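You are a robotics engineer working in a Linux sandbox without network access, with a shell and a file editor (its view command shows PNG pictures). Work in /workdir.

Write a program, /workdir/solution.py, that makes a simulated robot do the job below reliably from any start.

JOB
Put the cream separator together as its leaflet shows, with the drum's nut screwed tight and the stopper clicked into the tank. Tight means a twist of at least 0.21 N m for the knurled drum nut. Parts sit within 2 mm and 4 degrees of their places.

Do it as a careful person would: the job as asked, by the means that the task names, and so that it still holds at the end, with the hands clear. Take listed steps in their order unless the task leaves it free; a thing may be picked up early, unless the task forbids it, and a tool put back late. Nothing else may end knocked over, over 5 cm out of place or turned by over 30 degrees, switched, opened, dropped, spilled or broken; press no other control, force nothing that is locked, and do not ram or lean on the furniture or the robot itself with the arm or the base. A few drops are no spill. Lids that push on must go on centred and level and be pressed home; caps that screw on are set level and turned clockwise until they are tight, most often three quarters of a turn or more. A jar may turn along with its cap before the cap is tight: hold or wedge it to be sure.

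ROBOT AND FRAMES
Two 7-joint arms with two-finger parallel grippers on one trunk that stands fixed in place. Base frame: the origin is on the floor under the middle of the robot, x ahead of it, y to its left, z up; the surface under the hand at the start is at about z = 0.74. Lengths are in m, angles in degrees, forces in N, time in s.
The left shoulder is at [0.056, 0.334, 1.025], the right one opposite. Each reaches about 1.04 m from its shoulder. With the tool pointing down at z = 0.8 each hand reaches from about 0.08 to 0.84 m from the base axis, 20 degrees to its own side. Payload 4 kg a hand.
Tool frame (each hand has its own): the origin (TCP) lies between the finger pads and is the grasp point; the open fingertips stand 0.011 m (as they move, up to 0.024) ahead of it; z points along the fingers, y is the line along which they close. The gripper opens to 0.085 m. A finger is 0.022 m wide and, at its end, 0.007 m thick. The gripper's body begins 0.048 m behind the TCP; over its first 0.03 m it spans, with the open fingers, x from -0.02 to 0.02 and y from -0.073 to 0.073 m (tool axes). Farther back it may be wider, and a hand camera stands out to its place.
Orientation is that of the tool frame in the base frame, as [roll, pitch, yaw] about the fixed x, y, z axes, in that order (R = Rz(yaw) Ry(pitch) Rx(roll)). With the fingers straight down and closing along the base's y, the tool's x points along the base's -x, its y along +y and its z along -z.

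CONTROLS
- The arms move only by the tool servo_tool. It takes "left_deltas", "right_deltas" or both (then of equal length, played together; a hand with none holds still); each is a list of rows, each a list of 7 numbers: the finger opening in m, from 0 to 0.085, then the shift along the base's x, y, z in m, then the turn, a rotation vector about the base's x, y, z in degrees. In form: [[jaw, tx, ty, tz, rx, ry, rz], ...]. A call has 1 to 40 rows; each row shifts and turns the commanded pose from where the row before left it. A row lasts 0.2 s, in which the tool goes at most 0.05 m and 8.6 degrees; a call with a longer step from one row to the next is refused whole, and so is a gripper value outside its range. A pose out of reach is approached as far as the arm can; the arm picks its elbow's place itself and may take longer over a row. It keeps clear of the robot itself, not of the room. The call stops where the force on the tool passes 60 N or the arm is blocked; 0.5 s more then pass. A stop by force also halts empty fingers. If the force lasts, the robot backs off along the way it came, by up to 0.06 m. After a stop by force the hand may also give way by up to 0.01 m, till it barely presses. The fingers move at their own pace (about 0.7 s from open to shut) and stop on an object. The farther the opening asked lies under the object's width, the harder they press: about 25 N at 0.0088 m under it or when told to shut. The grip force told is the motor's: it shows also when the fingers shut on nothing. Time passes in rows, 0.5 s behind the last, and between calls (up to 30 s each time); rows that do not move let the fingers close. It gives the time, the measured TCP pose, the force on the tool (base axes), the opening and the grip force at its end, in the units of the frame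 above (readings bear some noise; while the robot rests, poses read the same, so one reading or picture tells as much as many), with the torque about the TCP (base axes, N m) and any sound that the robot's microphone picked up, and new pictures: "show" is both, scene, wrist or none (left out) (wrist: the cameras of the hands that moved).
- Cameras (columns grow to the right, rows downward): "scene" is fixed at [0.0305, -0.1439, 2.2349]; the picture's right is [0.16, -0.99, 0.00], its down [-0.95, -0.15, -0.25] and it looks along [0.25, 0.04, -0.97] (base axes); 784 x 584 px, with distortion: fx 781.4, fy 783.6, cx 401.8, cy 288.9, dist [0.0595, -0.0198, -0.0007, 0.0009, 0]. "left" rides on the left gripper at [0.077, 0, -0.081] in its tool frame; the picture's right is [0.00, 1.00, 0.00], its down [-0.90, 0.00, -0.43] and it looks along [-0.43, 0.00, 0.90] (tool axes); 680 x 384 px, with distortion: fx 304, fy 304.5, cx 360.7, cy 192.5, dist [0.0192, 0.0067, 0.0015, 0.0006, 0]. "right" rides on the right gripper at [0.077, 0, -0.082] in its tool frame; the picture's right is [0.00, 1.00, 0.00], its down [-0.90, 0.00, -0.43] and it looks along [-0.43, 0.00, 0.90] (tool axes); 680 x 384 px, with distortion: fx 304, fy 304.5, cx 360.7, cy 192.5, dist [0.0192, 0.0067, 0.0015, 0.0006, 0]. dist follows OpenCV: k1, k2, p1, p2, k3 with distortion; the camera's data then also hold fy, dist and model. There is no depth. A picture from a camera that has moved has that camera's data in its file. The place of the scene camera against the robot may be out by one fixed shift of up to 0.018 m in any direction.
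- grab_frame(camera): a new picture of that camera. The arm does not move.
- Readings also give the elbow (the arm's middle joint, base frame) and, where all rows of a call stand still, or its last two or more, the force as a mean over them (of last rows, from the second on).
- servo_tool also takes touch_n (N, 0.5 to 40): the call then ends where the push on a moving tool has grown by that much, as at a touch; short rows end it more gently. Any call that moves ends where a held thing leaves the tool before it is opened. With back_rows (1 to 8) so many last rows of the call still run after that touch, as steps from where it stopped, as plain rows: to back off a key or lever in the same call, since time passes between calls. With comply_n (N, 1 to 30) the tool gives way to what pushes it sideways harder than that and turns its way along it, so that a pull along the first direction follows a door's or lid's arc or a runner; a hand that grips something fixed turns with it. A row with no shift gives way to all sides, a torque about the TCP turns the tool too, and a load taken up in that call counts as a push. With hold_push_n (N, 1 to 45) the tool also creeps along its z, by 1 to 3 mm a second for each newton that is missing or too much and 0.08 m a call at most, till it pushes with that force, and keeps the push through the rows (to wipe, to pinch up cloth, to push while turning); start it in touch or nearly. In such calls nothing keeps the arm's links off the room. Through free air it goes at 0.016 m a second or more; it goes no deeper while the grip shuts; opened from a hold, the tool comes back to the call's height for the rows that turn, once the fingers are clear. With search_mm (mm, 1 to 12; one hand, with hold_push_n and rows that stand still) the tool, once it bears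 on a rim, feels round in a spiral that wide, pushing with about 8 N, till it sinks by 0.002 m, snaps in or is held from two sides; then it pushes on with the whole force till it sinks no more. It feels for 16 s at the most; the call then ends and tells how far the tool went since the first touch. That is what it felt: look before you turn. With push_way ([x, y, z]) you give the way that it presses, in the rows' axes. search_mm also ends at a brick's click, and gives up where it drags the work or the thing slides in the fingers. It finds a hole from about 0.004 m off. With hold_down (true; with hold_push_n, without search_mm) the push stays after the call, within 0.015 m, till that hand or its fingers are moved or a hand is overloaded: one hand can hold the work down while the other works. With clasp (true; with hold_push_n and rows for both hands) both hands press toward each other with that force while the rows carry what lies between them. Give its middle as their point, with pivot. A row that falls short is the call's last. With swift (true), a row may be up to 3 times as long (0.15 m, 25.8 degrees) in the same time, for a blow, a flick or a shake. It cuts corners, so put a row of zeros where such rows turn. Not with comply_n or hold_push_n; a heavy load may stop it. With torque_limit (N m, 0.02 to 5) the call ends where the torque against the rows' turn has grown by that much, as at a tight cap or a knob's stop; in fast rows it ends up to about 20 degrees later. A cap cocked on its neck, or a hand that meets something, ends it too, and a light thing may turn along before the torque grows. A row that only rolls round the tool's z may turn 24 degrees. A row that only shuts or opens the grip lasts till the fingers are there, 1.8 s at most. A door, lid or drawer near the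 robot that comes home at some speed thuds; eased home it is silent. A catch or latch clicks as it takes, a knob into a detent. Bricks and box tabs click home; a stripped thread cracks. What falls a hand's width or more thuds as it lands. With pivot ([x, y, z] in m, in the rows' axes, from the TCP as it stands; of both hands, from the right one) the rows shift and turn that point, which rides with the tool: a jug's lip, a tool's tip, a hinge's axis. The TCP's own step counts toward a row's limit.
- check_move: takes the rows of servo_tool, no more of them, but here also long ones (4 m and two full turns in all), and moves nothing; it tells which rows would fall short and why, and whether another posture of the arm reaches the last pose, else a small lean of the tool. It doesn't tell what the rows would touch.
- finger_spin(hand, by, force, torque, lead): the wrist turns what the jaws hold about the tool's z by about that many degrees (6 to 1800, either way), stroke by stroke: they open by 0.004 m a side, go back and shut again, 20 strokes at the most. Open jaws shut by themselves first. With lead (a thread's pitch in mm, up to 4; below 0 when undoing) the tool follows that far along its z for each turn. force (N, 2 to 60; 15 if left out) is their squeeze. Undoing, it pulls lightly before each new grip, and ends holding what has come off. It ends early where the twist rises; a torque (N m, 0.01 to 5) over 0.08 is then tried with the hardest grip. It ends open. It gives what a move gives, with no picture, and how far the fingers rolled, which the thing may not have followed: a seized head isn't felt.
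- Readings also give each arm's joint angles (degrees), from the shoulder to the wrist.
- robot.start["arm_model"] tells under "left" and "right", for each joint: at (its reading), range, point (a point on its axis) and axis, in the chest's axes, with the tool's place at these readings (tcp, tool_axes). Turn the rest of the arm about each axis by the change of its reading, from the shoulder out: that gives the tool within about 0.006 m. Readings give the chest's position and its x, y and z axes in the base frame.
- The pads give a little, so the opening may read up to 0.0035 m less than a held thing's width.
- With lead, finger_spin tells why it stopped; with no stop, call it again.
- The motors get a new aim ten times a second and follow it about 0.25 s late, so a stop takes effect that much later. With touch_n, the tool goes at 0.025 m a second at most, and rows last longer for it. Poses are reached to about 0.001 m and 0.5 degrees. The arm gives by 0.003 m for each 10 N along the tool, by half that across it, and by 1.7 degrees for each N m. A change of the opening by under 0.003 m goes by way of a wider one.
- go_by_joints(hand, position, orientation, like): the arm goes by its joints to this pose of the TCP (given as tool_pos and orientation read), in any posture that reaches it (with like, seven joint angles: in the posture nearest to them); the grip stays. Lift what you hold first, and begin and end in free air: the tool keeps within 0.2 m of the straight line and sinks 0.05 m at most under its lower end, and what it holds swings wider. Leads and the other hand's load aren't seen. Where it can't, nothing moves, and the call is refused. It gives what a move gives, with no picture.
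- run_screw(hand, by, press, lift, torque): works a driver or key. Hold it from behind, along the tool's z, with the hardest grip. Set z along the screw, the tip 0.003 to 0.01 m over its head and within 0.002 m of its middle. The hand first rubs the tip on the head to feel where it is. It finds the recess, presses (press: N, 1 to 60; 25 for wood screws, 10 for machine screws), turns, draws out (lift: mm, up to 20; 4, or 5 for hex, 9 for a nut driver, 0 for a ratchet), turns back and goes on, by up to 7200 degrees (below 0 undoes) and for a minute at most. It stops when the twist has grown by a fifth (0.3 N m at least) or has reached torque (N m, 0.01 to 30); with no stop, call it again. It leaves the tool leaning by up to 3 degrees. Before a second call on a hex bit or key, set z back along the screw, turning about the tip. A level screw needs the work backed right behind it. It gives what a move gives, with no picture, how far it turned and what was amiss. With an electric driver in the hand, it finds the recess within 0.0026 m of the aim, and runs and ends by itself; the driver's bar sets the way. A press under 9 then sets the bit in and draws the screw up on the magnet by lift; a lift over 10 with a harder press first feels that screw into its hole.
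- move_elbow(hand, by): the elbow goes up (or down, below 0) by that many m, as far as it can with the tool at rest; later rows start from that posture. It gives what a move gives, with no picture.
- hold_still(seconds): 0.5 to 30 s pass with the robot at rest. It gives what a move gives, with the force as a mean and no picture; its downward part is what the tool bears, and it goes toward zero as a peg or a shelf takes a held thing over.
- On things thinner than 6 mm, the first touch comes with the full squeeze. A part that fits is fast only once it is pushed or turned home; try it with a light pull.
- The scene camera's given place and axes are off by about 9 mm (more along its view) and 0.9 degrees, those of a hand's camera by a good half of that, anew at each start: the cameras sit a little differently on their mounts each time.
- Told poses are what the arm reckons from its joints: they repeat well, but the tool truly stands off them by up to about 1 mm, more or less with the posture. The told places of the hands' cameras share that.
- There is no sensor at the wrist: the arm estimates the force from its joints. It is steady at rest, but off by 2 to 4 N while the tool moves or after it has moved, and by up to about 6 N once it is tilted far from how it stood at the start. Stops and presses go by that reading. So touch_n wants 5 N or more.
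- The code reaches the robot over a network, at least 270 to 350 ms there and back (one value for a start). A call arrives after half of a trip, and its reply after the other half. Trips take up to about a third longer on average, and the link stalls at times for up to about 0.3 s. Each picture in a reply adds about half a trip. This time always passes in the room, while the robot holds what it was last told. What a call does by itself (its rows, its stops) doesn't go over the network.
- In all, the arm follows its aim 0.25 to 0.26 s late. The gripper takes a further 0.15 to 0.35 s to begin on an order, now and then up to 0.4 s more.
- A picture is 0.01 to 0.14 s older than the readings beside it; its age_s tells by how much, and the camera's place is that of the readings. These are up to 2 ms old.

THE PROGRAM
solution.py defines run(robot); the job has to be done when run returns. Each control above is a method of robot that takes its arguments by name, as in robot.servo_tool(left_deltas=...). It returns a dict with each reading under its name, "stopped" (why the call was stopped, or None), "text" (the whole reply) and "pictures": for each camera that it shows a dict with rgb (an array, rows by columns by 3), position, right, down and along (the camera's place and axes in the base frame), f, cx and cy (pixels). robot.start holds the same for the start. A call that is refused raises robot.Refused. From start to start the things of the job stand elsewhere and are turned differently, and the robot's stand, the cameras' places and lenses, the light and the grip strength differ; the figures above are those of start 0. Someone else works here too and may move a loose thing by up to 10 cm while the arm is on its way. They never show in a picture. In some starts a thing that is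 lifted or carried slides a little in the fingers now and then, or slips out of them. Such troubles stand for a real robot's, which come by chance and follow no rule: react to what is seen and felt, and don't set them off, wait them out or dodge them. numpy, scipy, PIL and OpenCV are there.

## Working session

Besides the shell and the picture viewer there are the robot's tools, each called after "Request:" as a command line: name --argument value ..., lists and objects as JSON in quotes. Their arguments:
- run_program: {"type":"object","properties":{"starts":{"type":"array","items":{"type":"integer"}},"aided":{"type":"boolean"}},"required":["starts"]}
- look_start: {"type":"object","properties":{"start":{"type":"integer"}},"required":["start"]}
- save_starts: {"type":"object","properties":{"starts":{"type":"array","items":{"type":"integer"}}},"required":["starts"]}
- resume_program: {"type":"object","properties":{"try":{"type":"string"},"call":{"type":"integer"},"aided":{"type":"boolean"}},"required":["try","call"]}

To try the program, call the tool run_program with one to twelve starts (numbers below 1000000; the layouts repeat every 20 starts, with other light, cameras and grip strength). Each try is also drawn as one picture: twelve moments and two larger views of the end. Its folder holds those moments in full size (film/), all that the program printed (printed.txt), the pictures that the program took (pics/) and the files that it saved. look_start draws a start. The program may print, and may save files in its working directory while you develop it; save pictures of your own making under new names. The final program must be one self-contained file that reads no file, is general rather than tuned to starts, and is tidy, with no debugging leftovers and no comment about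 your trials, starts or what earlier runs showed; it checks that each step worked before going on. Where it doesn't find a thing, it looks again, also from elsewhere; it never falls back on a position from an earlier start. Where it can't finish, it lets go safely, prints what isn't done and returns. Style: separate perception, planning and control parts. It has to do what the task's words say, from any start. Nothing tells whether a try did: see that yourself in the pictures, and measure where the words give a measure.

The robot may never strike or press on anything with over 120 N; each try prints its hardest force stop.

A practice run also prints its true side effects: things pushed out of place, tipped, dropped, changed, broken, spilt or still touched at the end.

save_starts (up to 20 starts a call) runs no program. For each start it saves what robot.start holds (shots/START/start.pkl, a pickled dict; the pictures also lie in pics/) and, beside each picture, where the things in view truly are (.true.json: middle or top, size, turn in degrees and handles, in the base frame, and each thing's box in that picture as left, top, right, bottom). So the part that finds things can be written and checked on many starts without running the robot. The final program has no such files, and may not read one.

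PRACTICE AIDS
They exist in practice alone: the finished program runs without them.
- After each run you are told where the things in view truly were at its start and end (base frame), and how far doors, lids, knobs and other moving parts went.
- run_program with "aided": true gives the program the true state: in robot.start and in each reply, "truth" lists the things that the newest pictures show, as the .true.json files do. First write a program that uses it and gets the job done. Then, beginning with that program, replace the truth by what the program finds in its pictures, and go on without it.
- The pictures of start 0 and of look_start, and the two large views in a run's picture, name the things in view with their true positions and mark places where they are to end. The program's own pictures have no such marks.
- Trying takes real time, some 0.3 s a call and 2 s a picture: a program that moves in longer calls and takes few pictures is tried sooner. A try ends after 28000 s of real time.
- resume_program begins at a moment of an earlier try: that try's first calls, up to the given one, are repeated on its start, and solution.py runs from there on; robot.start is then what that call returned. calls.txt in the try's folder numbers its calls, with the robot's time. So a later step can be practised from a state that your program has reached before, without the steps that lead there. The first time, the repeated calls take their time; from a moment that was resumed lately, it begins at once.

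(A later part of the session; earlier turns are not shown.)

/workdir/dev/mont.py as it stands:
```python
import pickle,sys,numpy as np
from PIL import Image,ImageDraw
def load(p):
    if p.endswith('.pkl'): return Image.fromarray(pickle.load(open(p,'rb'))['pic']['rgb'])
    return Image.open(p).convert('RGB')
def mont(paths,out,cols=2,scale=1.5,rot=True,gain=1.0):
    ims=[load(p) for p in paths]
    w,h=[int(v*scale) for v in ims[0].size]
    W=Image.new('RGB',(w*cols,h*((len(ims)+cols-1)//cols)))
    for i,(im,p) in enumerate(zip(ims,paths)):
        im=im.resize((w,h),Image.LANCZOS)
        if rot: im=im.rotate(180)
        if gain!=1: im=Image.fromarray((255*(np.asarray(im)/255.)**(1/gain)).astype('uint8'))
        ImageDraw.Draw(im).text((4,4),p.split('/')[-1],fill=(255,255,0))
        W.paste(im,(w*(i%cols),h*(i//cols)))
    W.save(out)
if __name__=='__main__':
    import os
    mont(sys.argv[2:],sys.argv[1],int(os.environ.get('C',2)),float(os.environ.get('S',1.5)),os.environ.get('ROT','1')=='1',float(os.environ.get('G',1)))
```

Request:
run_program --starts '[152,153,154,155,176,177,158,159]'

```text
start 152: the program ran to its end; ended at 1025 s after 323 calls; force stops 0; side effects: none; picture: runs/033_start152/film.png
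truly, at the start (base frame, m): drum base middle [0.499, 0.137, 0.791], turned -139.0 degrees; red sealing ring middle [0.506, 0.401, 0.761], turned -96.0 degrees; cone disc middle [0.317, 0.415, 0.771], turned -96.0 degrees; cone disc middle [0.307, 0.321, 0.771], turned -96.0 degrees; cone disc middle [0.297, 0.226, 0.771], turned -96.0 degrees; cone disc middle [0.406, 0.406, 0.771], turned -96.0 degrees; cone disc middle [0.396, 0.312, 0.771], turned -96.0 degrees; white parting disc middle [0.387, 0.217, 0.781], turned -96.0 degrees; drum hood middle [0.533, 0.3, 0.777], turned 103.0 degrees; blue skim milk spout middle [0.309, -0.193, 0.761], turned -88.0 degrees; yellow cream spout middle [0.494, -0.184, 0.762], turned -79.0 degrees; white float chamber middle [0.38, -0.424, 0.761], turned -145.0 degrees; red float middle [0.286, 0.097, 0.754], turned 70.0 degrees; milk tank middle [0.689, -0.215, 0.79], turned 89.0 degrees; knurled drum nut middle [0.377, 0.065, 0.746], turned 99.0 degrees; tank stopper middle [0.634, -0.4, 0.798], turned 135.0 degrees
truly, at the end (base frame, m): drum base middle [0.484, 0.01, 0.859], turned 172.0 degrees; white parting disc middle [0.484, 0.01, 0.87], turned -114.0 degrees; drum hood middle [0.484, 0.01, 0.862], turned 70.0 degrees; blue skim milk spout middle [0.458, 0.035, 0.849], turned 135.0 degrees; yellow cream spout middle [0.458, -0.015, 0.885], turned -134.0 degrees; white float chamber middle [0.484, 0.01, 0.922], turned -86.0 degrees; red float middle [0.483, 0.009, 0.926], turned 56.0 degrees; milk tank middle [0.483, 0.01, 0.987], turned 122.0 degrees; knurled drum nut middle [0.484, 0.01, 0.897], turned 95.0 degrees; tank stopper middle [0.483, 0.01, 1.007], turned 180.0 degrees; drying board middle [0.407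, 0.31, 0.76], turned -96.0 degrees; yellow seed tray middle [0.514, 0.62, 0.762], turned -90.0 degrees; separator leaflet middle [0.77, 0.227, 0.873], turned -94.0 degrees; sprouter lid middle [0.344, 0.62, 0.756], turned -90.0 degrees
drum base: it isn't where it was; trying again
drum nut: it bears a twist of 0.24 N m

start 153: the program ran to its end; ended at 1041 s after 338 calls; force stops 0; side effects: none; picture: runs/033_start153/film.png
truly, at the start (base frame, m): drum base middle [0.623, 0.247, 0.793], turned 63.0 degrees; red sealing ring middle [0.604, 0.372, 0.761], turned -91.0 degrees; cone disc middle [0.414, 0.371, 0.771], turned -91.0 degrees; cone disc middle [0.411, 0.277, 0.771], turned -91.0 degrees; cone disc middle [0.409, 0.182, 0.771], turned -91.0 degrees; cone disc middle [0.504, 0.369, 0.771], turned -91.0 degrees; cone disc middle [0.501, 0.274, 0.771], turned -91.0 degrees; white parting disc middle [0.499, 0.179, 0.781], turned -91.0 degrees; drum hood middle [0.419, 0.474, 0.768], turned -97.0 degrees; blue skim milk spout middle [0.476, -0.192, 0.761], turned 98.0 degrees; yellow cream spout middle [0.803, -0.115, 0.762], turned -119.0 degrees; white float chamber middle [0.47, -0.415, 0.761], turned -52.0 degrees; red float middle [0.356, 0.012, 0.754], turned -3.0 degrees; milk tank middle [0.682, -0.372, 0.79], turned -87.0 degrees; knurled drum nut middle [0.417, 0.081, 0.746], turned 106.0 degrees; tank stopper middle [0.426, -0.033, 0.798], turned -43.0 degrees
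truly, at the end (base frame, m): drum base middle [0.584, 0.01, 0.859], turned -8.0 degrees; drum hood middle [0.584, 0.01, 0.862], turned -166.0 degrees; blue skim milk spout middle [0.559, 0.036, 0.849], turned 135.0 degrees; yellow cream spout middle [0.558, -0.015, 0.885], turned -134.0 degrees; white float chamber middle [0.584, 0.011, 0.922], turned 7.0 degrees; red float middle [0.583, 0.011, 0.926], turned -3.0 degrees; milk tank middle [0.583, 0.011, 0.987], turned -43.0 degrees; knurled drum nut middle [0.584, 0.01, 0.897], turned 59.0 degrees; tank stopper middle [0.583, 0.011, 1.007], turned -35.0 degrees; drying board middle [0.511, 0.274, 0.76], turned -91.0 degrees; sprouter lid middle [0.444, 0.62, 0.756], turned -90.0 degrees
drum nut: it bears a twist of 0.48 N m
yellow spout: it isn't seen in its place; trying again

start 154: the program ran to its end; ended at 1074 s after 326 calls; force stops 0; side effects: none; picture: runs/033_start154/film.png
truly, at the start (base frame, m): drum base middle [0.539, 0.15, 0.793], turned 65.0 degrees; red sealing ring middle [0.504, 0.38, 0.761], turned -90.0 degrees; cone disc middle [0.314, 0.375, 0.771], turned -90.0 degrees; cone disc middle [0.314, 0.28, 0.771], turned -90.0 degrees; cone disc middle [0.314, 0.185, 0.771], turned -90.0 degrees; cone disc middle [0.404, 0.375, 0.771], turned -90.0 degrees; cone disc middle [0.404, 0.28, 0.771], turned -90.0 degrees; white parting disc middle [0.404, 0.185, 0.781], turned -90.0 degrees; drum hood middle [0.399, 0.477, 0.768], turned 83.0 degrees; blue skim milk spout middle [0.313, -0.175, 0.761], turned 87.0 degrees; yellow cream spout middle [0.508, -0.207, 0.762], turned -72.0 degrees; white float chamber middle [0.306, -0.411, 0.761], turned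 85.0 degrees; red float middle [0.329, -0.007, 0.754], turned -147.0 degrees; milk tank middle [0.723, -0.182, 0.79], turned 103.0 degrees; knurled drum nut middle [0.358, 0.079, 0.746], turned 155.0 degrees; tank stopper middle [0.449, -0.406, 0.798], turned -14.0 degrees
truly, at the end (base frame, m): drum base middle [0.484, 0.01, 0.859], turned -8.0 degrees; drum hood middle [0.485, 0.01, 0.862], turned 19.0 degrees; blue skim milk spout middle [0.459, 0.036, 0.849], turned 135.0 degrees; yellow cream spout middle [0.459, -0.015, 0.885], turned -135.0 degrees; red float middle [0.484, 0.011, 0.926], turned -148.0 degrees; milk tank middle [0.483, 0.011, 0.987], turned 133.0 degrees; knurled drum nut middle [0.484, 0.01, 0.897], turned 107.0 degrees; tank stopper middle [0.483, 0.011, 1.007], turned 46.0 degrees; drying board middle [0.414, 0.28, 0.76], turned -90.0 degrees; yellow seed tray middle [0.514, 0.62, 0.762], turned -90.0 degrees; sprouter lid middle [0.344, 0.62, 0.756], turned -90.0 degrees
sealing ring: it sits badly in the fingers; trying again
drum nut: it has slipped out of the fingers; trying again
drum nut: it bears a twist of 0.44 N m

start 155: the program ran to its end; ended at 1153 s after 373 calls; force stops 0; side effects: none; picture: runs/033_start155/film.png
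truly, at the start (base frame, m): drum base middle [0.605, 0.112, 0.789], turned -178.0 degrees; red sealing ring middle [0.554, 0.38, 0.761], turned -90.0 degrees; cone disc middle [0.364, 0.375, 0.771], turned -90.0 degrees; cone disc middle [0.364, 0.28, 0.771], turned -90.0 degrees; cone disc middle [0.364, 0.185, 0.771], turned -90.0 degrees; cone disc middle [0.454, 0.375, 0.771], turned -90.0 degrees; cone disc middle [0.454, 0.28, 0.771], turned -90.0 degrees; white parting disc middle [0.454, 0.185, 0.781], turned -90.0 degrees; drum hood middle [0.554, 0.28, 0.777], turned -90.0 degrees; blue skim milk spout middle [0.375, -0.11, 0.761], turned 67.0 degrees; yellow cream spout middle [0.722, -0.148, 0.762], turned 105.0 degrees; white float chamber middle [0.355, -0.35, 0.761], turned 56.0 degrees; red float middle [0.4, 0.081, 0.754], turned -114.0 degrees; milk tank middle [0.644, -0.375, 0.79], turned -90.0 degrees; knurled drum nut middle [0.584, -0.073, 0.746], turned -178.0 degrees; tank stopper middle [0.513, -0.316, 0.798], turned -56.0 degrees
truly, at the end (base frame, m): drum base middle [0.534, 0.01, 0.859], turned 172.0 degrees; red sealing ring middle [0.535, 0.009, 0.831], turned -143.0 degrees; drum hood middle [0.535, 0.01, 0.862], turned -130.0 degrees; blue skim milk spout middle [0.541, 0.045, 0.849], turned 80.0 degrees; yellow cream spout middle [0.499, 0.016, 0.885], turned 169.0 degrees; white float chamber middle [0.535, 0.009, 0.922], turned 119.0 degrees; red float middle [0.534, 0.01, 0.926], turned -110.0 degrees; milk tank middle [0.534, 0.009, 0.987], turned -40.0 degrees; knurled drum nut middle [0.534, 0.01, 0.897], turned 125.0 degrees; tank stopper middle [0.534, 0.009, 1.007], turned -22.0 degrees; drying board middle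 [0.464, 0.28, 0.76], turned -90.0 degrees; sprouter lid middle [0.394, 0.62, 0.756], turned -90.0 degrees; yellow seed tray middle [0.564, 0.62, 0.762], turned -90.0 degrees
drum base: it has slipped out of the fingers; trying again
drum nut: it isn't seen in its place; trying again
drum nut: it bears a twist of 0.27 N m
yellow spout: the fingers didn't close on it; trying again

start 176: the program ran to its end; ended at 925 s after 278 calls; force stops 0; side effects: none; picture: runs/033_start176/film.png
truly, at the start (base frame, m): drum base middle [0.36, 0.011, 0.784], turned -111.0 degrees; red sealing ring middle [0.556, 0.404, 0.761], turned -83.0 degrees; cone disc middle [0.367, 0.377, 0.771], turned -83.0 degrees; cone disc middle [0.378, 0.283, 0.771], turned -83.0 degrees; cone disc middle [0.39, 0.188, 0.771], turned -83.0 degrees; cone disc middle [0.457, 0.387, 0.771], turned -83.0 degrees; cone disc middle [0.468, 0.293, 0.771], turned -83.0 degrees; white parting disc middle [0.479, 0.199, 0.781], turned -83.0 degrees; drum hood middle [0.567, 0.305, 0.777], turned -83.0 degrees; blue skim milk spout middle [0.383, -0.214, 0.761], turned -91.0 degrees; yellow cream spout middle [0.73, -0.102, 0.762], turned -110.0 degrees; white float chamber middle [0.336, -0.419, 0.761], turned 49.0 degrees; red float middle [0.582, -0.23, 0.754], turned 130.0 degrees; milk tank middle [0.734, -0.348, 0.79], turned 172.0 degrees; knurled drum nut middle [0.588, -0.108, 0.746], turned 114.0 degrees; tank stopper middle [0.599, -0.324, 0.798], turned 5.0 degrees
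truly, at the end (base frame, m): drum base middle [0.534, 0.01, 0.859], turned 173.0 degrees; drum hood middle [0.533, 0.011, 0.862], turned -118.0 degrees; blue skim milk spout middle [0.509, 0.035, 0.849], turned 135.0 degrees; yellow cream spout middle [0.51, -0.016, 0.885], turned -135.0 degrees; red float middle [0.534, 0.01, 0.926], turned 160.0 degrees; milk tank middle [0.534, 0.01, 0.987], turned -145.0 degrees; knurled drum nut middle [0.534, 0.01, 0.897], turned 118.0 degrees; tank stopper middle [0.534, 0.01, 1.007], turned 35.0 degrees; drying board middle [0.478, 0.294, 0.76], turned -83.0 degrees
drum nut: it bears a twist of 0.59 N m

start 177: the program ran to its end; ended at 987 s after 306 calls; force stops 0; side effects: none; picture: runs/033_start177/film.png
truly, at the start (base frame, m): drum base middle [0.531, 0.12, 0.793], turned -84.0 degrees; red sealing ring middle [0.511, 0.319, 0.761], turned -84.0 degrees; cone disc middle [0.322, 0.294, 0.771], turned -84.0 degrees; cone disc middle [0.332, 0.2, 0.771], turned -84.0 degrees; cone disc middle [0.342, 0.105, 0.771], turned -84.0 degrees; cone disc middle [0.412, 0.303, 0.771], turned -84.0 degrees; cone disc middle [0.421, 0.209, 0.771], turned -84.0 degrees; white parting disc middle [0.431, 0.114, 0.781], turned -84.0 degrees; drum hood middle [0.521, 0.219, 0.777], turned -84.0 degrees; blue skim milk spout middle [0.317, -0.262, 0.761], turned -90.0 degrees; yellow cream spout middle [0.485, -0.314, 0.762], turned -85.0 degrees; white float chamber middle [0.365, -0.498, 0.761], turned -88.0 degrees; red float middle [0.612, -0.156, 0.754], turned -50.0 degrees; milk tank middle [0.66, -0.381, 0.79], turned -109.0 degrees; knurled drum nut middle [0.338, -0.012, 0.746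], turned -54.0 degrees; tank stopper middle [0.474, -0.455, 0.798], turned 83.0 degrees
truly, at the end (base frame, m): drum base middle [0.484, -0.09, 0.859], turned 172.0 degrees; drum hood middle [0.484, -0.09, 0.862], turned -117.0 degrees; blue skim milk spout middle [0.459, -0.065, 0.849], turned 135.0 degrees; yellow cream spout middle [0.458, -0.115, 0.885], turned -136.0 degrees; white float chamber middle [0.483, -0.09, 0.922], turned -15.0 degrees; red float middle [0.484, -0.09, 0.926], turned -35.0 degrees; milk tank middle [0.483, -0.09, 0.987], turned -66.0 degrees; knurled drum nut middle [0.484, -0.09, 0.897], turned -66.0 degrees; tank stopper middle [0.483, -0.09, 1.007], turned 142.0 degrees; drying board middle [0.431, 0.21, 0.76], turned -84.0 degrees; yellow seed tray middle [0.514, 0.52, 0.762], turned -90.0 degrees; sprouter lid middle [0.344, 0.52, 0.756], turned -90.0 degrees; separator leaflet middle [0.739, 0.179, 0.873], turned -92.0 degrees
drum nut: it bears a twist of 0.63 N m

start 158: the program ran to its end; ended at 967 s after 302 calls; force stops 0; side effects: none; picture: runs/033_start158/film.png
truly, at the start (base frame, m): drum base middle [0.652, -0.184, 0.784], turned 85.0 degrees; red sealing ring middle [0.504, 0.33, 0.761], turned -90.0 degrees; cone disc middle [0.314, 0.325, 0.771], turned -90.0 degrees; cone disc middle [0.314, 0.23, 0.771], turned -90.0 degrees; cone disc middle [0.314, 0.135, 0.771], turned -90.0 degrees; cone disc middle [0.404, 0.325, 0.771], turned -90.0 degrees; cone disc middle [0.404, 0.23, 0.771], turned -90.0 degrees; white parting disc middle [0.404, 0.135, 0.781], turned -90.0 degrees; drum hood middle [0.515, 0.423, 0.768], turned 13.0 degrees; blue skim milk spout middle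 [0.326, -0.245, 0.761], turned -108.0 degrees; yellow cream spout middle [0.508, -0.243, 0.762], turned -84.0 degrees; white float chamber middle [0.385, -0.477, 0.761], turned -40.0 degrees; red float middle [0.286, -0.093, 0.754], turned -87.0 degrees; milk tank middle [0.594, -0.425, 0.79], turned -90.0 degrees; knurled drum nut middle [0.299, 0.035, 0.746], turned 11.0 degrees; tank stopper middle [0.771, -0.182, 0.798], turned -128.0 degrees
truly, at the end (base frame, m): blue skim milk spout middle [0.458, -0.014, 0.849], turned 135.0 degrees; yellow cream spout middle [0.459, -0.065, 0.885], turned -135.0 degrees; white float chamber middle [0.484, -0.04, 0.922], turned 35.0 degrees; red float middle [0.483, -0.04, 0.926], turned -72.0 degrees; milk tank middle [0.484, -0.04, 0.987], turned -47.0 degrees; tank stopper middle [0.484, -0.04, 1.007], turned -95.0 degrees; drying board middle [0.414, 0.23, 0.76], turned -90.0 degrees; separator leaflet middle [0.712, 0.226, 0.873], turned -78.0 degrees; yellow seed tray middle [0.514, 0.57, 0.762], turned -90.0 degrees; sprouter lid middle [0.344, 0.57, 0.756], turned -90.0 degrees
drum nut: it bears a twist of 0.30 N m

start 159: the program ran to its end; ended at 1009 s after 308 calls; force stops 0; side effects: none; picture: runs/033_start159/film.png
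truly, at the start (base frame, m): drum base middle [0.338, 0.053, 0.784], turned -82.0 degrees; red sealing ring middle [0.521, 0.37, 0.761], turned -97.0 degrees; cone disc middle [0.332, 0.389, 0.771], turned -97.0 degrees; cone disc middle [0.32, 0.295, 0.771], turned -97.0 degrees; cone disc middle [0.307, 0.2, 0.771], turned -97.0 degrees; cone disc middle [0.421, 0.377, 0.771], turned -97.0 degrees; cone disc middle [0.409, 0.283, 0.771], turned -97.0 degrees; white parting disc middle [0.397, 0.189, 0.781], turned -97.0 degrees; drum hood middle [0.508, 0.271, 0.777], turned -97.0 degrees; blue skim milk spout middle [0.334, -0.256, 0.761], turned -90.0 degrees; yellow cream spout middle [0.707, -0.197, 0.762], turned -18.0 degrees; white float chamber middle [0.355, -0.475, 0.761], turned 145.0 degrees; red float middle [0.29, -0.046, 0.754], turned 177.0 degrees; milk tank middle [0.595, -0.404, 0.79], turned -89.0 degrees; knurled drum nut middle [0.258, 0.027, 0.746], turned 98.0 degrees; tank stopper middle [0.498, -0.233, 0.798], turned 64.0 degrees
truly, at the end (base frame, m): drum base middle [0.484, -0.04, 0.859], turned -98.0 degrees; red sealing ring middle [0.484, -0.04, 0.831], turned -144.0 degrees; drum hood middle [0.484, -0.041, 0.862], turned -129.0 degrees; blue skim milk spout middle [0.458, -0.014, 0.849], turned 135.0 degrees; yellow cream spout middle [0.459, -0.065, 0.885], turned -135.0 degrees; white float chamber middle [0.483, -0.04, 0.922], turned -155.0 degrees; milk tank middle [0.484, -0.04, 0.987], turned -41.0 degrees; knurled drum nut middle [0.484, -0.04, 0.897], turned 74.0 degrees; tank stopper middle [0.484, -0.04, 1.007], turned 94.0 degrees; drying board middle [0.419, 0.282, 0.76], turned -97.0 degrees; yellow seed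 tray middle [0.514, 0.57, 0.762], turned -90.0 degrees; sprouter lid middle [0.344, 0.57, 0.756], turned -90.0 degrees; separator leaflet middle [0.718, 0.16, 0.873], turned -88.0 degrees
drum nut: it bears a twist of 0.38 N m
```

```bash
cd /workdir; export OMP_NUM_THREADS=1 OPENBLAS_NUM_THREADS=1; grep -n -A32 "^def aim_lugs" solution.py; grep -n -A12 "^def seat_of" solution.py; grep -n -B1 -A8 "^HOUSING" solution.py; ls runs/033_start155/pics/*.png | head -24 | xargs -n1 basename | tr '\n' ' '; C=5 S=0.44 ROT=0 python dev/mont.py v/m.png $(ls runs/033_start155/pics/*.png | grep -v scene | head -18) $(ls runs/033_start155/pics/*.png | tail -48 | head -17)
```

```text
539:def aim_lugs(housing, views):
540-    """Turns the housing to where the views show its two lugs, the front one toward the robot."""
541-    views = nearest_views(views, housing.skin)
542-    turned = [fit(replace(housing, R=turn("z", yaw)), views, (0, 0, 0, 0, 0, 4), reaches=(4, 2))
543-              for yaw in range(-60, 61, 5)]
544-    return fit(max(turned, key=lambda body: body.match), views, (0, 0, 0, 0, 0, 2))
545-
546-
547-def spot_housing(views):
548-    """A first, rough place of the housing from any one of the views, or None."""
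549-    best, fine = None, 0.0025
550-    for view, centre in product(views, grid(0.36, 3 * TILE) + [0.55, 0, TABLE]):
551-        body, shifts = Body(HOUSING, centre), grid(1.5 * TILE, 0.01)
552-        blue = shifts[paint_scores(body, [view], shifts) > 0.45]
553-        if len(blue):
554-            around = (blue[:, None] + grid(fine, fine, (-0.008, 0, 0.008))).reshape(-1, 3)
555-            found = best_shift(body, [view], np.unique(np.round(around / fine), axis=0) * fine)
556-            best = found if best is None or found.match > best.match else best
557-    return best and Body(HOUSING, at_height(best.p, TABLE), match=best.match)
558-
559-
560-# ----------------------------------------------------------------------------------------------
561-# Perception: the room and the standing parts
562-# ----------------------------------------------------------------------------------------------
563-
564-class Room:
565-    """The bare table, the walls at its back and right, and the leaflet, as the views show them."""
566-    CELL = 0.005
567-    LEAFLET_WIDTH, LEAFLET_HEIGHT, LEAFLET_DEPTH, LEAFLET_SLOPE = 0.42, 0.27, 0.2, 60
568-
569-    def __init__(self, views):
570-        cells = grid(0.65, self.CELL) + [0.65, 0, TABLE]
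571-        count = round(np.sqrt(len(cells)))
1238:def seat_of(step, housing):
1239-    return Body(step.shape, at_height(housing.p, TABLE + step.seat), turn("z", housing.yaw + (step.yaw or 0)))
1240-
1241-
1242-def hold(shape, grip, lean, side, yaw):
1243-    """The part in the frame of a tool that grips it at this lean, side and yaw of its own axes."""
1244-    R = tool_axes(yaw, lean)
1245-    dip = (finger_tip(grip.width) - grip.ahead) * -R[2, 2] + 0.011 * abs(R[2, 0])
1246-    contact = side * grip.wall * R[:, 1] + max(grip.height, grip.lowest + dip) * UP
1247-    return in_hand(Body(shape, np.zeros(3)), Pose(contact - grip.ahead * R[:, 2], R))
1248-
1249-
1250-def off_the_ground(held, grip, body, ground):
118-
119:HOUSING = Shape("housing", "blue", [(58, 75), (58, 95), (62, 95)], [(62, 70), (78, 6), (78, 0), (0, 0), (0, 75)],
120-                lines=[[(s * a[0], a[1], 5), (s * b[0], b[1], 5)] for s in (-1, 1)
121-                       for a, b in [((80, -11.8), (100, -11.8)), ((80, 11.8), (100, 11.8)), ((100, -10), (100, 10))]],
122-                blocks=[[(76, -11.8, 0), (100, 11.8, 8)], [(-100, -11.8, 0), (-76, 11.8, 8)]])
123-BASE = Shape("drum base", "grey", [(6.1, 88.6), (8.1, 86.4), (8, 32), (13.7, 27.9), (23.1, 19), (29.1, 18.5),
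124-                                   (30.2, 13.9), (37.4, 14.4), (37, 0)], [(0, 0), (0, 88.6)])
125-RING = Shape("sealing ring", "red", [(31.1, 1.3), (30.9, 4.9), (36.4, 4.1), (36.1, 1.9)], [(33.5, 0)])
126-DISC = Shape("cone disc", "grey", [(8.9, 11.8), (8.8, 14.3), (15.1, 14.9), (29.3, 2.3), (28.9, 0.6)],
127-             [(27, 0), (14, 12)])
000_left.png 000_right.png 000_scene.png 004_left.png 005_left.png 006_left.png 008_left.png 009_left.png 011_left.png 012_left.png 014_left.png 016_right.png 017_right.png 019_right.png 020_right.png 022_right.png 023_right.png 025_right.png 026_right.png 028_left.png 038_left.png 042_left.png 044_left.png 045_left.png 
```

View /workdir/v/m.png

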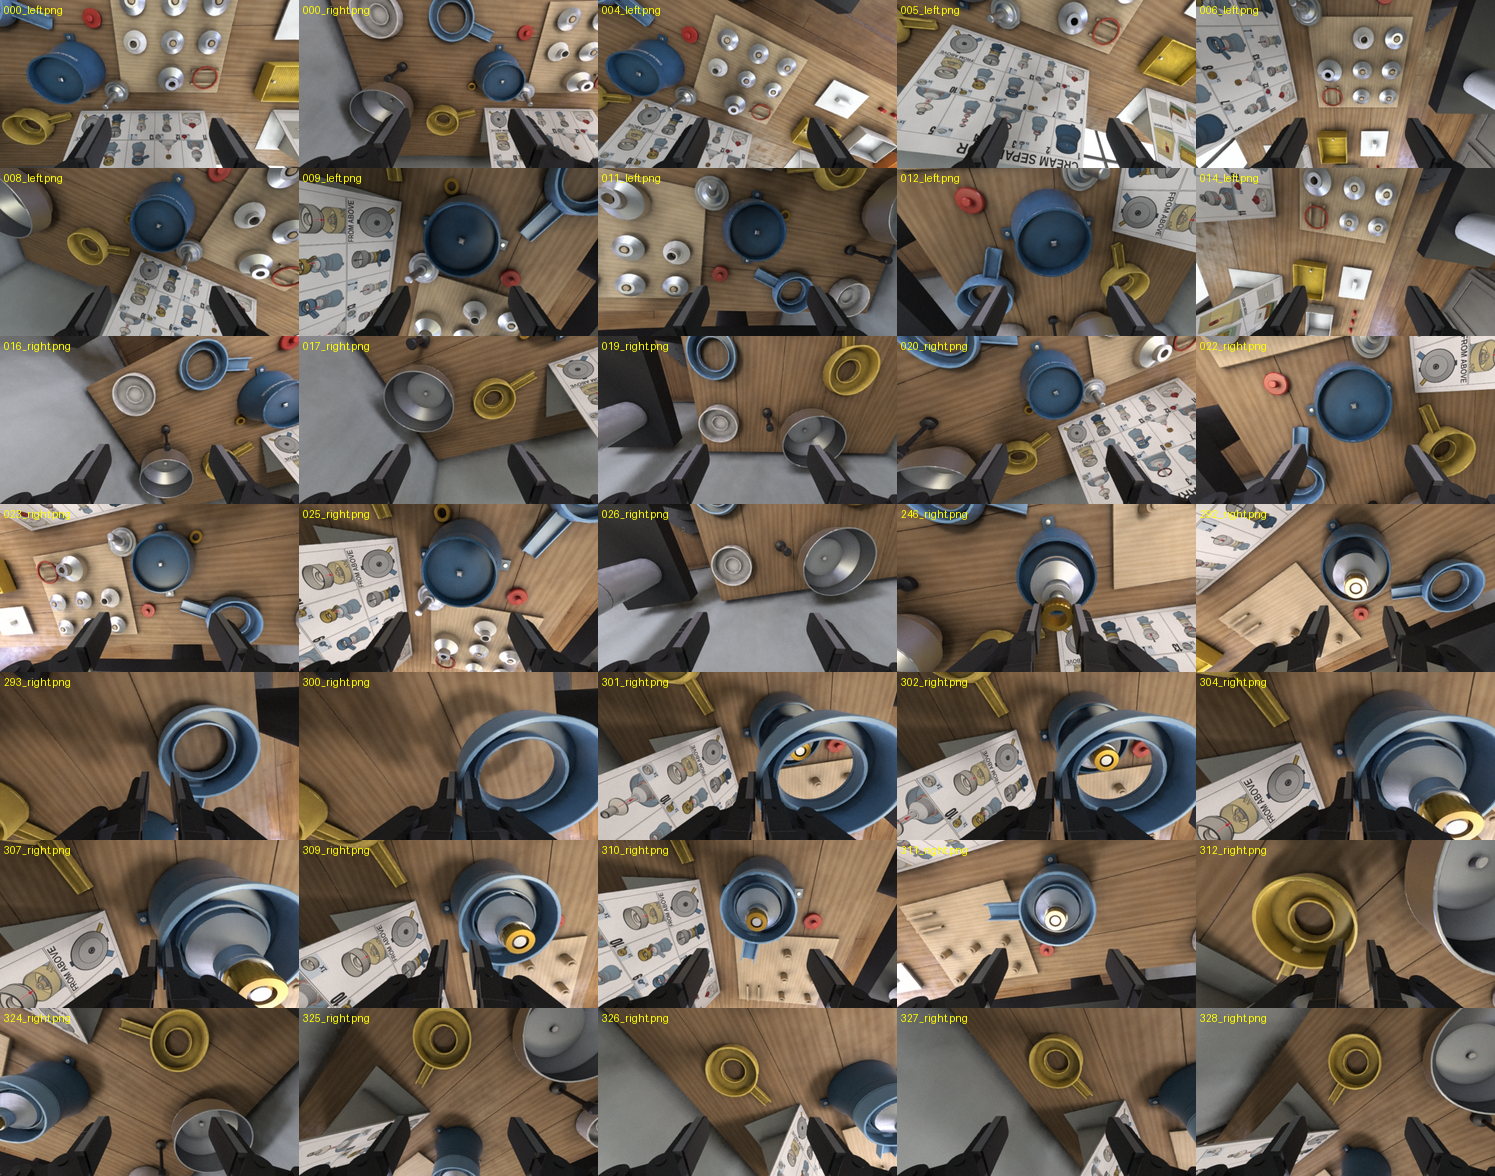

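```bash
cd /workdir && cat src/20_view.py src/30_fit.py; sed -n '/^def calibrate/,/^def aim_lugs/p' solution.py; cat runs/033_start155/pics/008_left.json; sed -n '/^class Body/,/^def /p' solution.py | head -90
```

```text
# ----------------------------------------------------------------------------------------------
# Perception: pictures
# ----------------------------------------------------------------------------------------------

CAMERA_PLACE = np.array([0.077, 0.0, -0.0812])
EDGE_WAYS = 8


@dataclass
class Camera:
    """What is learnt about a hand camera: its mount's error (shift, turn) and the hue it gives the table."""
    mount: np.ndarray = field(default_factory=lambda: np.zeros(6))
    table_hue: np.ndarray = field(default_factory=lambda: np.array([0.19, -0.235]))


def finger_hulls(jaw):
    """Convex pieces, in the tool frame, that cover the fingers at this opening."""
    half, tip = jaw / 2, finger_tip(jaw)
    pad = box_corners((-0.011, half, tip - 0.038), (0.011, half + 0.008, tip))
    heel = box_corners((-0.014, half + 0.002, tip - 0.052), (0.014, half + 0.017, tip - 0.036))
    knuckle = box_corners((-0.014, half + 0.012, tip - 0.062), (0.014, half + 0.032, tip - 0.046))
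    root = box_corners((-0.02, 0.004, -0.082), (0.02, 0.062, -0.07))
    link = box_corners((-0.02, half + 0.001, tip - 0.052), (0.02, half + 0.014, tip - 0.04))
    pieces = [np.vstack([pad, heel]), np.vstack([heel, knuckle]), np.vstack([link, knuckle, root])]
    return [piece * [1, side, 1] for piece in pieces for side in (-1, 1)]


class View:
    """An undistorted hand camera picture with its pose, edges and colours."""

    def __init__(self, picture, camera, tool_p, tool_R, jaw):
        self.camera, self.tool_p, self.tool_R, self.jaw = camera, tool_p, tool_R, jaw
        self.axes = Rotation.from_matrix(np.array([picture[k] for k in ("right", "down", "along")]).T).as_matrix()
        self.focal = np.array([picture["f"], picture.get("fy", picture["f"])])
        self.centre = np.array([picture["cx"], picture["cy"]])
        K = np.array([[self.focal[0], 0, self.centre[0]], [0, self.focal[1], self.centre[1]], [0, 0, 1]])
        self.size = np.array(picture["rgb"].shape[1::-1])
        maps = cv2.initUndistortRectifyMap(K, np.array(picture.get("dist", np.zeros(5))), None, K,
                                           tuple(self.size), cv2.CV_32FC1)
        self.rgb = cv2.remap(picture["rgb"], *maps, cv2.INTER_CUBIC, borderMode=cv2.BORDER_REPLICATE)
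        self.framed = cv2.remap(np.ones(self.size[::-1], np.uint8), *maps, cv2.INTER_NEAREST)
        self.smooth = cv2.GaussianBlur(np.log(self.rgb + np.float32(25)), (0, 0), 0.7)
        self.hue = self.smooth[..., ::2] - self.smooth[..., 1:2]
        self.edges = self.edge_maps()
        self.update()

    def update(self):
        """Takes over what is known of the camera by now."""
        self.R, self.eye = self.pose(self.camera.mount)
        free = self.framed.copy()
        for hull in finger_hulls(self.jaw):
            pixels = self.project(hull @ self.tool_R.T + self.tool_p)
            cv2.fillConvexPoly(free, cv2.convexHull(pixels.astype(np.int32)), 0)
        self.free = cv2.erode(free, np.ones((9, 9)), borderValue=0).astype(bool)
        self.paint = self.paints()

    def pose(self, mount):
        return self.axes @ rotvec_matrix(mount[3:]), self.tool_p + self.tool_R @ (CAMERA_PLACE + mount[:3])

    def project(self, points, mount=None):
        R, eye = (self.R, self.eye) if mount is None else self.pose(mount)
        seen = (points - eye) @ R
        return seen[..., :2] / np.maximum(seen[..., 2:], 0.005) * self.focal + self.centre

    def spots(self, points, shifts=None):
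        """Flat indices of the points' pixels, a row for each shift; what is out of the picture lands on its border."""
        seen = np.float32((points - self.eye) @ self.R)
        x, y, z = seen.T if shifts is None else np.float32(shifts @ self.R).T[:, :, None] + seen.T[:, None]
        z = np.maximum(z, 0.005)
        column, row = (np.clip(a / z * float(f) + float(c + 0.5), 0, int(n - 1)).astype(np.int32)
                       for a, f, c, n in zip((x, y), self.focal, self.centre, self.size))
        return row * int(self.size[0]) + column

    def sees(self, points):
        return self.free.take(self.spots(points))

    def on_table(self):
        """Where each pixel's ray meets the table's plane."""
        pixels = np.dstack(np.meshgrid(*map(np.arange, self.size)))
        rays = np.dstack([(pixels - self.centre) / self.focal, np.ones(self.size[::-1])]) @ self.R.T
        return self.eye + rays * (TABLE - self.eye[2]) / np.minimum(rays[..., 2:], -0.01)

    def across(self, points, tangents):
        """Pixels of edge points, and the edges' normals in the picture."""
        pixels = self.project(points)
        along = unit(self.project(points + 1e-4 * tangents) - pixels)
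        return pixels, along[:, ::-1] * [1, -1]

    def edge_maps(self):
        """For each direction, how clearly (0 to 255) an edge with that normal passes each pixel."""
        gx, gy = (cv2.Sobel(self.smooth, -1, *d, scale=1 / 8) for d in ((1, 0), (0, 1)))
        xx, xy, yy = (cv2.transform(a * b, np.ones((1, 3))) for a, b in ((gx, gx), (gx, gy), (gy, gy)))
        maps = []
        for a in np.arange(EDGE_WAYS) * np.pi / EDGE_WAYS:
            aligned = ((xx - yy) * float(np.cos(2 * a)) + 2 * xy * float(np.sin(2 * a))) / (xx + yy + 1e-9)
            strength = np.sqrt(xx + yy) * np.maximum(aligned, 0) ** 2
            maps.append((255 * strength / (strength + 0.04)).astype(np.uint8))
        return np.array(maps)

    def find_edges(self, pixels, normals, reach):
        """The offset along each normal to the likeliest edge within reach, and that edge's weight."""
        steps = np.arange(-reach - 1.5, reach + 1.51, 0.5)
        line = (pixels[:, None] + steps[:, None] * normals[:, None]).astype(np.float32)
        tangent = (normals[:, None, ::-1] * [1, -1]).astype(np.float32)
        profile = sum(cv2.remap(self.smooth, line + s * tangent, None, cv2.INTER_LINEAR) for s in (-1, 0, 1)) / 3
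        slope = np.linalg.norm(profile[:, 2:] - profile[:, :-2], axis=2)
        before, here, after = slope[:, :-2], slope[:, 1:-1], slope[:, 2:]
        offsets = steps[2:-2] + 0.25 * (before - after) / np.minimum(before - 2 * here + after, -1e-6)
        clear = np.where((here >= before) & (here > after), here ** 2 / (here ** 2 + 0.03 ** 2), 0)
        best = np.argmax(clear * here ** 0.3 * np.exp(-(steps[2:-2] / reach) ** 2), 1)
        rows = np.arange(len(pixels))
        return np.clip(offsets[rows, best], -reach - 1, reach + 1), clear[rows, best]

    def paints(self):
        """Masks of the pixels that show each paint; hues count from the table's."""
        red, blue = np.moveaxis(self.hue - self.camera.table_hue, -1, 0)
        light = self.smooth.mean(-1)
        neutral = (red > -0.3) & (red < -0.085) & (blue > 0.12)
        glare = self.rgb[..., :2].min(-1) > 243
        masks = {"blue": (red < -0.26) & (blue > 0.28), "red": red > 0.17, "yellow": (blue < -0.13) | glare,
                 "grey": neutral, "black": neutral & (light < np.median(light[self.free]) - 0.25),
                 "wood": np.hypot(red, blue) < 0.1}
        return {name: mask & self.free for name, mask in masks.items()}

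    def shows(self, paint, points):
        return self.paint[paint].take(self.spots(points))

# ----------------------------------------------------------------------------------------------
# Perception: matching models to pictures
# ----------------------------------------------------------------------------------------------

def hides(body, points, eye):
    """Which of the points the body's turned surface hides from the eye."""
    shape = body.shape
    start = body.local(points)
    ray = unit(body.local(eye) - start)
    (nr, nz), level = shape.normals.T, (shape.normals * shape.section).sum(1)
    rest, climb = level - nz * start[:, 2:], nz * ray[:, 2:]
    a = nr ** 2 * (ray[:, :2] ** 2).sum(1)[:, None] - climb ** 2
    b = nr ** 2 * (ray[:, :2] * start[:, :2]).sum(1)[:, None] + rest * climb
    c = nr ** 2 * (start[:, :2] ** 2).sum(1)[:, None] - rest ** 2
    root = np.sqrt(np.maximum(b * b - a * c, 0))
    t = (-b + np.array([root, -root])) / np.where(np.abs(a) < 1e-12, 1e-12, a)
    hit = start[:, None] + t[..., None] * ray[:, None]
    offset = np.stack([np.hypot(hit[..., 0], hit[..., 1]), hit[..., 2]], -1) - shape.section
    share = (offset * shape.sides).sum(-1) / (shape.sides ** 2).sum(-1)
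    on_side = (np.abs((offset * shape.normals).sum(-1)) < 1e-6) & (share >= 0) & (share <= 1)
    return (on_side & (t > 0.5 * MM) & (t < np.linalg.norm(points - eye, axis=1)[:, None])).any((0, 2))


def uncovered(points, view, bodies):
    """Which of the points none of the bodies hides."""
    middles = np.array([body.middle for body in bodies]) - view.eye
    sizes = np.array([body.shape.radius ** 2 + body.shape.height ** 2 / 4 for body in bodies])
    crossed = (middles ** 2).sum(1) - (unit(points - view.eye) @ middles.T) ** 2 < sizes
    seen = np.ones(len(points), bool)
    for i in np.flatnonzero(crossed.any(0)):
        near = seen & crossed[:, i]
        seen[near] = ~hides(bodies[i], points[near], view.eye)
    return seen


def along(start, end, spacing):
    count = int(np.linalg.norm(end - start) / spacing) + 1
    return start + (np.arange(count)[:, None] + 0.5) / count * (end - start), np.tile(unit(end - start), (count, 1))


def outline(body, view, others=(), lines=True):
    """Points and tangents, in the body's frame, of its edges and silhouette that the view shows."""
    shape, eye = body.shape, body.local(view.eye)
    spacing = max(2 * MM, shape.radius / 9)
    corners = shape.circles if body.tilt < 30 else np.vstack([shape.section, shape.section[:1]])
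    runs = [along(*line, spacing / 2) for line in shape.lines] if lines else []
    for radius, z in corners[:len(shape.section)][corners[:len(shape.section), 0] > 0]:
        angles = np.linspace(0, 360, max(12, int(2 * np.pi * radius / spacing)), endpoint=False)
        runs.append((radius * heading(angles) + z * UP, heading(angles + 90)))
    for a, b, (nr, nz) in zip(corners, corners[1:], shape.normals):
        facing = (nr * a[0] + nz * (a[1] - eye[2])) / (max(nr, 1e-6) * np.hypot(*eye[:2]) + 1e-12)
        if nr > 0 and abs(facing) < 1 and abs(a[1] - b[1]) > 3 * MM:
            for way in heading(azimuth(eye) + np.degrees(np.arccos(facing)) * np.array([-1, 1])):
                runs.append(along(a[0] * way + a[1] * UP, b[0] * way + b[1] * UP, spacing))
    points, tangents = (np.vstack(column) for column in zip(*runs))
    seen = uncovered(body.world(points), view, [body, *others])
    return points[seen], tangents[seen]


def edge_scores(body, views, shifts, others=()):
    """For each shift of the body, how well (0 to 1) its outline lies on edges in the views."""
    total, count = np.zeros(len(shifts)), np.full(len(shifts), 10.0)
    for view in views:
        points, tangents = outline(body, view, others, lines=False)
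        points = body.world(points)
        normals = view.across(points, tangents @ body.R.T)[1]
        ways = np.round(azimuth(normals) / 180 * EDGE_WAYS).astype(int) % EDGE_WAYS
        spots = view.spots(points, shifts)
        free = view.free.take(spots)
        total += (view.edges.take(spots + ways * view.free.size) * free).sum(1) / 255
        count += free.sum(1)
    return total / count


def best_first(bodies):
    return sorted(bodies, key=lambda body: -body.match)


def best_shift(body, views, shifts, others=()):
    scores = edge_scores(body, views, shifts, others)
    return replace(body, p=body.p + shifts[scores.argmax()], match=scores.max())


@dataclass
class Sighting:
    """Outline points of a body (in its frame) paired with the edges that a view shows next to them."""
    view: View
    points: np.ndarray
    pixels: np.ndarray
    normals: np.ndarray
    weights: np.ndarray

    def errors(self, body, mount=None):
        return ((self.view.project(body.world(self.points), mount) - self.pixels) * self.normals).sum(1)


def sight(body, views, reach, others=(), lines=True):
    found = []
    for view in views:
        points, tangents = outline(body, view, others, lines)
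        seen = view.sees(body.world(points))
        points, tangents = points[seen], tangents[seen]
        if len(points) >= 8:
            pixels, normals = view.across(body.world(points), tangents @ body.R.T)
            offsets, weights = view.find_edges(pixels, normals, reach)
            found.append(Sighting(view, points, pixels + offsets[:, None] * normals, normals, weights))
    return found


def robust_step(errors, weights, pull, spread, scale):
    """The parameter step that best zeroes errors(step), outliers aside, held to `pull` by `spread`."""
    start = errors(np.zeros(len(spread)))
    J = np.array([(errors(step) - start) / 1e-6 for step in 1e-6 * np.eye(len(spread))]).T
    prior, step = 4.0 / spread ** 2, np.zeros(len(spread))
    for _ in range(5):
        w = weights / (1 + ((start + J @ step) / scale) ** 2) ** 2
        step = np.linalg.solve((J.T * w) @ J + np.diag(prior), prior * pull - (J.T * w) @ start)
    return step


def fit(body, views, spread, others=(), reaches=(4, 3, 2, 2), lines=True):
    """Moves the body onto the views' edges; `spread` tells how far (m, m, m, degrees...) it may be off."""
    spread = np.maximum(np.r_[spread[:3], np.radians(spread[3:])], 1e-6)
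    gone = np.zeros(6)
    for reach in reaches:
        sightings = sight(body, views, reach, others, lines)
        if not sightings:
            return replace(body, match=0.0)
        weights = np.concatenate([s.weights for s in sightings])

        def errors(step):
            moved = body.moved(step)
            return np.concatenate([s.errors(moved) for s in sightings])

        step = robust_step(errors, weights, -gone, spread, reach / 2)
        match = (weights * np.exp(-0.5 * errors(step) ** 2)).sum() / (len(weights) + 10)
        body, gone = replace(body.moved(step), match=match), gone + step
    return body

def calibrate(views, housing):
    """Sets the mount of the views' camera so that they agree on the housing, which is returned."""
    camera = views[0].camera
    showing = [view for view in views if view.sees(housing.skin).mean() > 0.6]
    spread = np.r_[0.02, 0.02, np.full(3, 6 * MM), np.radians(np.full(3, 0.6))]
    for half_width in (0.03, 0.008, 0.002):
        sightings, shifts = [], grid(half_width, half_width / 14, half_width * np.linspace(-0.7, 0.7, 9))
        for view in showing:
            alone = best_shift(housing, [view], shifts)
            alone = fit(alone, [view], (0.005, 0.005, 0.005, 0, 0, 0), reaches=(2, 2), lines=False)
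            if alone.match > 0.25:
                sightings += sight(alone, [view], 1.5, lines=False)
        if len(sightings) < 3:
            return None
        weights = np.concatenate([s.weights for s in sightings])
        for scale in (30, 8, 2, 0.7):
            def errors(step):
                moved = replace(housing, p=housing.p + np.r_[step[:2], 0])
                return np.concatenate([s.errors(moved, camera.mount + step[2:]) for s in sightings])

            step = robust_step(errors, weights, -np.r_[0, 0, camera.mount], spread, scale)
            housing, camera.mount = replace(housing, p=housing.p + np.r_[step[:2], 0]), camera.mount + step[2:]
        for view in views:
            view.update()
    return fit(housing, showing, (0.002, 0.002, 0, 0, 0, 0), reaches=(2,), lines=False)


def aim_lugs(housing, views):
{"position": [0.4052, 0.0276, 1.0942], "right": [-0.3219, 0.9236, -0.2086], "down": [0.738, 0.3827, 0.5558], "along": [0.5932, 0.025, -0.8047], "f": 304.0, "cx": 360.7, "cy": 192.5, "fy": 304.5, "dist": [0.0192, 0.0067, 0.0015, 0.0006, 0], "model": "radial", "age_s": 0.026}class Body:
    """A shape at a pose: `p` is the middle of its foot and `R` its axes."""
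    shape: Shape
    p: np.ndarray
    R: np.ndarray = field(default_factory=lambda: np.eye(3))
    match: float = 0.0

    @property
    def tilt(self):
        return angle_between(self.R[:, 2], UP)

    @property
    def yaw(self):
        return azimuth(self.R[:, 0])

    @property
    def middle(self):
        return self.p + self.R[:, 2] * self.shape.height / 2

    @property
    def bottom(self):
        """The height of its lowest point."""
        return self.p[2] + (self.shape.section @ [-np.hypot(*self.R[:2, 2]), self.R[2, 2]]).min()

    @property
    def skin(self):
        """Points on what faces up; the sides mirror the table's colour."""
        upper = self.shape.skin[self.shape.skin_normals @ self.R[2] > 0.4]
        return self.world(upper[::max(1, len(upper) // 40)])

    @property
    def hulls(self):
        """Sets of points whose convex hulls make up the body, with a small margin."""
        turned = [(radius + 2 * MM) * heading(np.arange(0, 360, 15)) + z * UP for radius, z in self.shape.section]
        boxes = [box_corners(*block) for block in self.shape.blocks]
        return [self.world(points) for points in (np.vstack(turned), *boxes)]

    def world(self, points):
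        return points @ self.R.T + self.p

    def local(self, points):
        return (points - self.p) @ self.R

    def moved(self, step):
        """The body shifted by step[:3] and turned about its foot by the rotation vector step[3:]."""
        return replace(self, p=self.p + step[:3], R=rotvec_matrix(step[3:]) @ self.R)

    def gap(self, points):
        """How far the points are from the body; below 0 inside it."""
        shape, local = self.shape, self.local(points)
        offset = np.stack([np.hypot(local[:, 0], local[:, 1]), local[:, 2]], -1)[:, None] - shape.section
        share = np.clip((offset * shape.sides).sum(-1) / (shape.sides ** 2).sum(-1), 0, 1)
        gap = np.linalg.norm(offset - share[..., None] * shape.sides, axis=-1).min(1)
        beside = (offset[..., 1] > 0) != (offset[..., 1] > shape.sides[:, 1])
        inside = (beside & ((offset * shape.normals).sum(-1) * shape.sides[:, 1] > 0)).sum(1) % 2
        return np.min([np.where(inside, -gap, gap), *(box_gap(local, *block) for block in shape.blocks)], 0)


def finger_tip(jaw):
```

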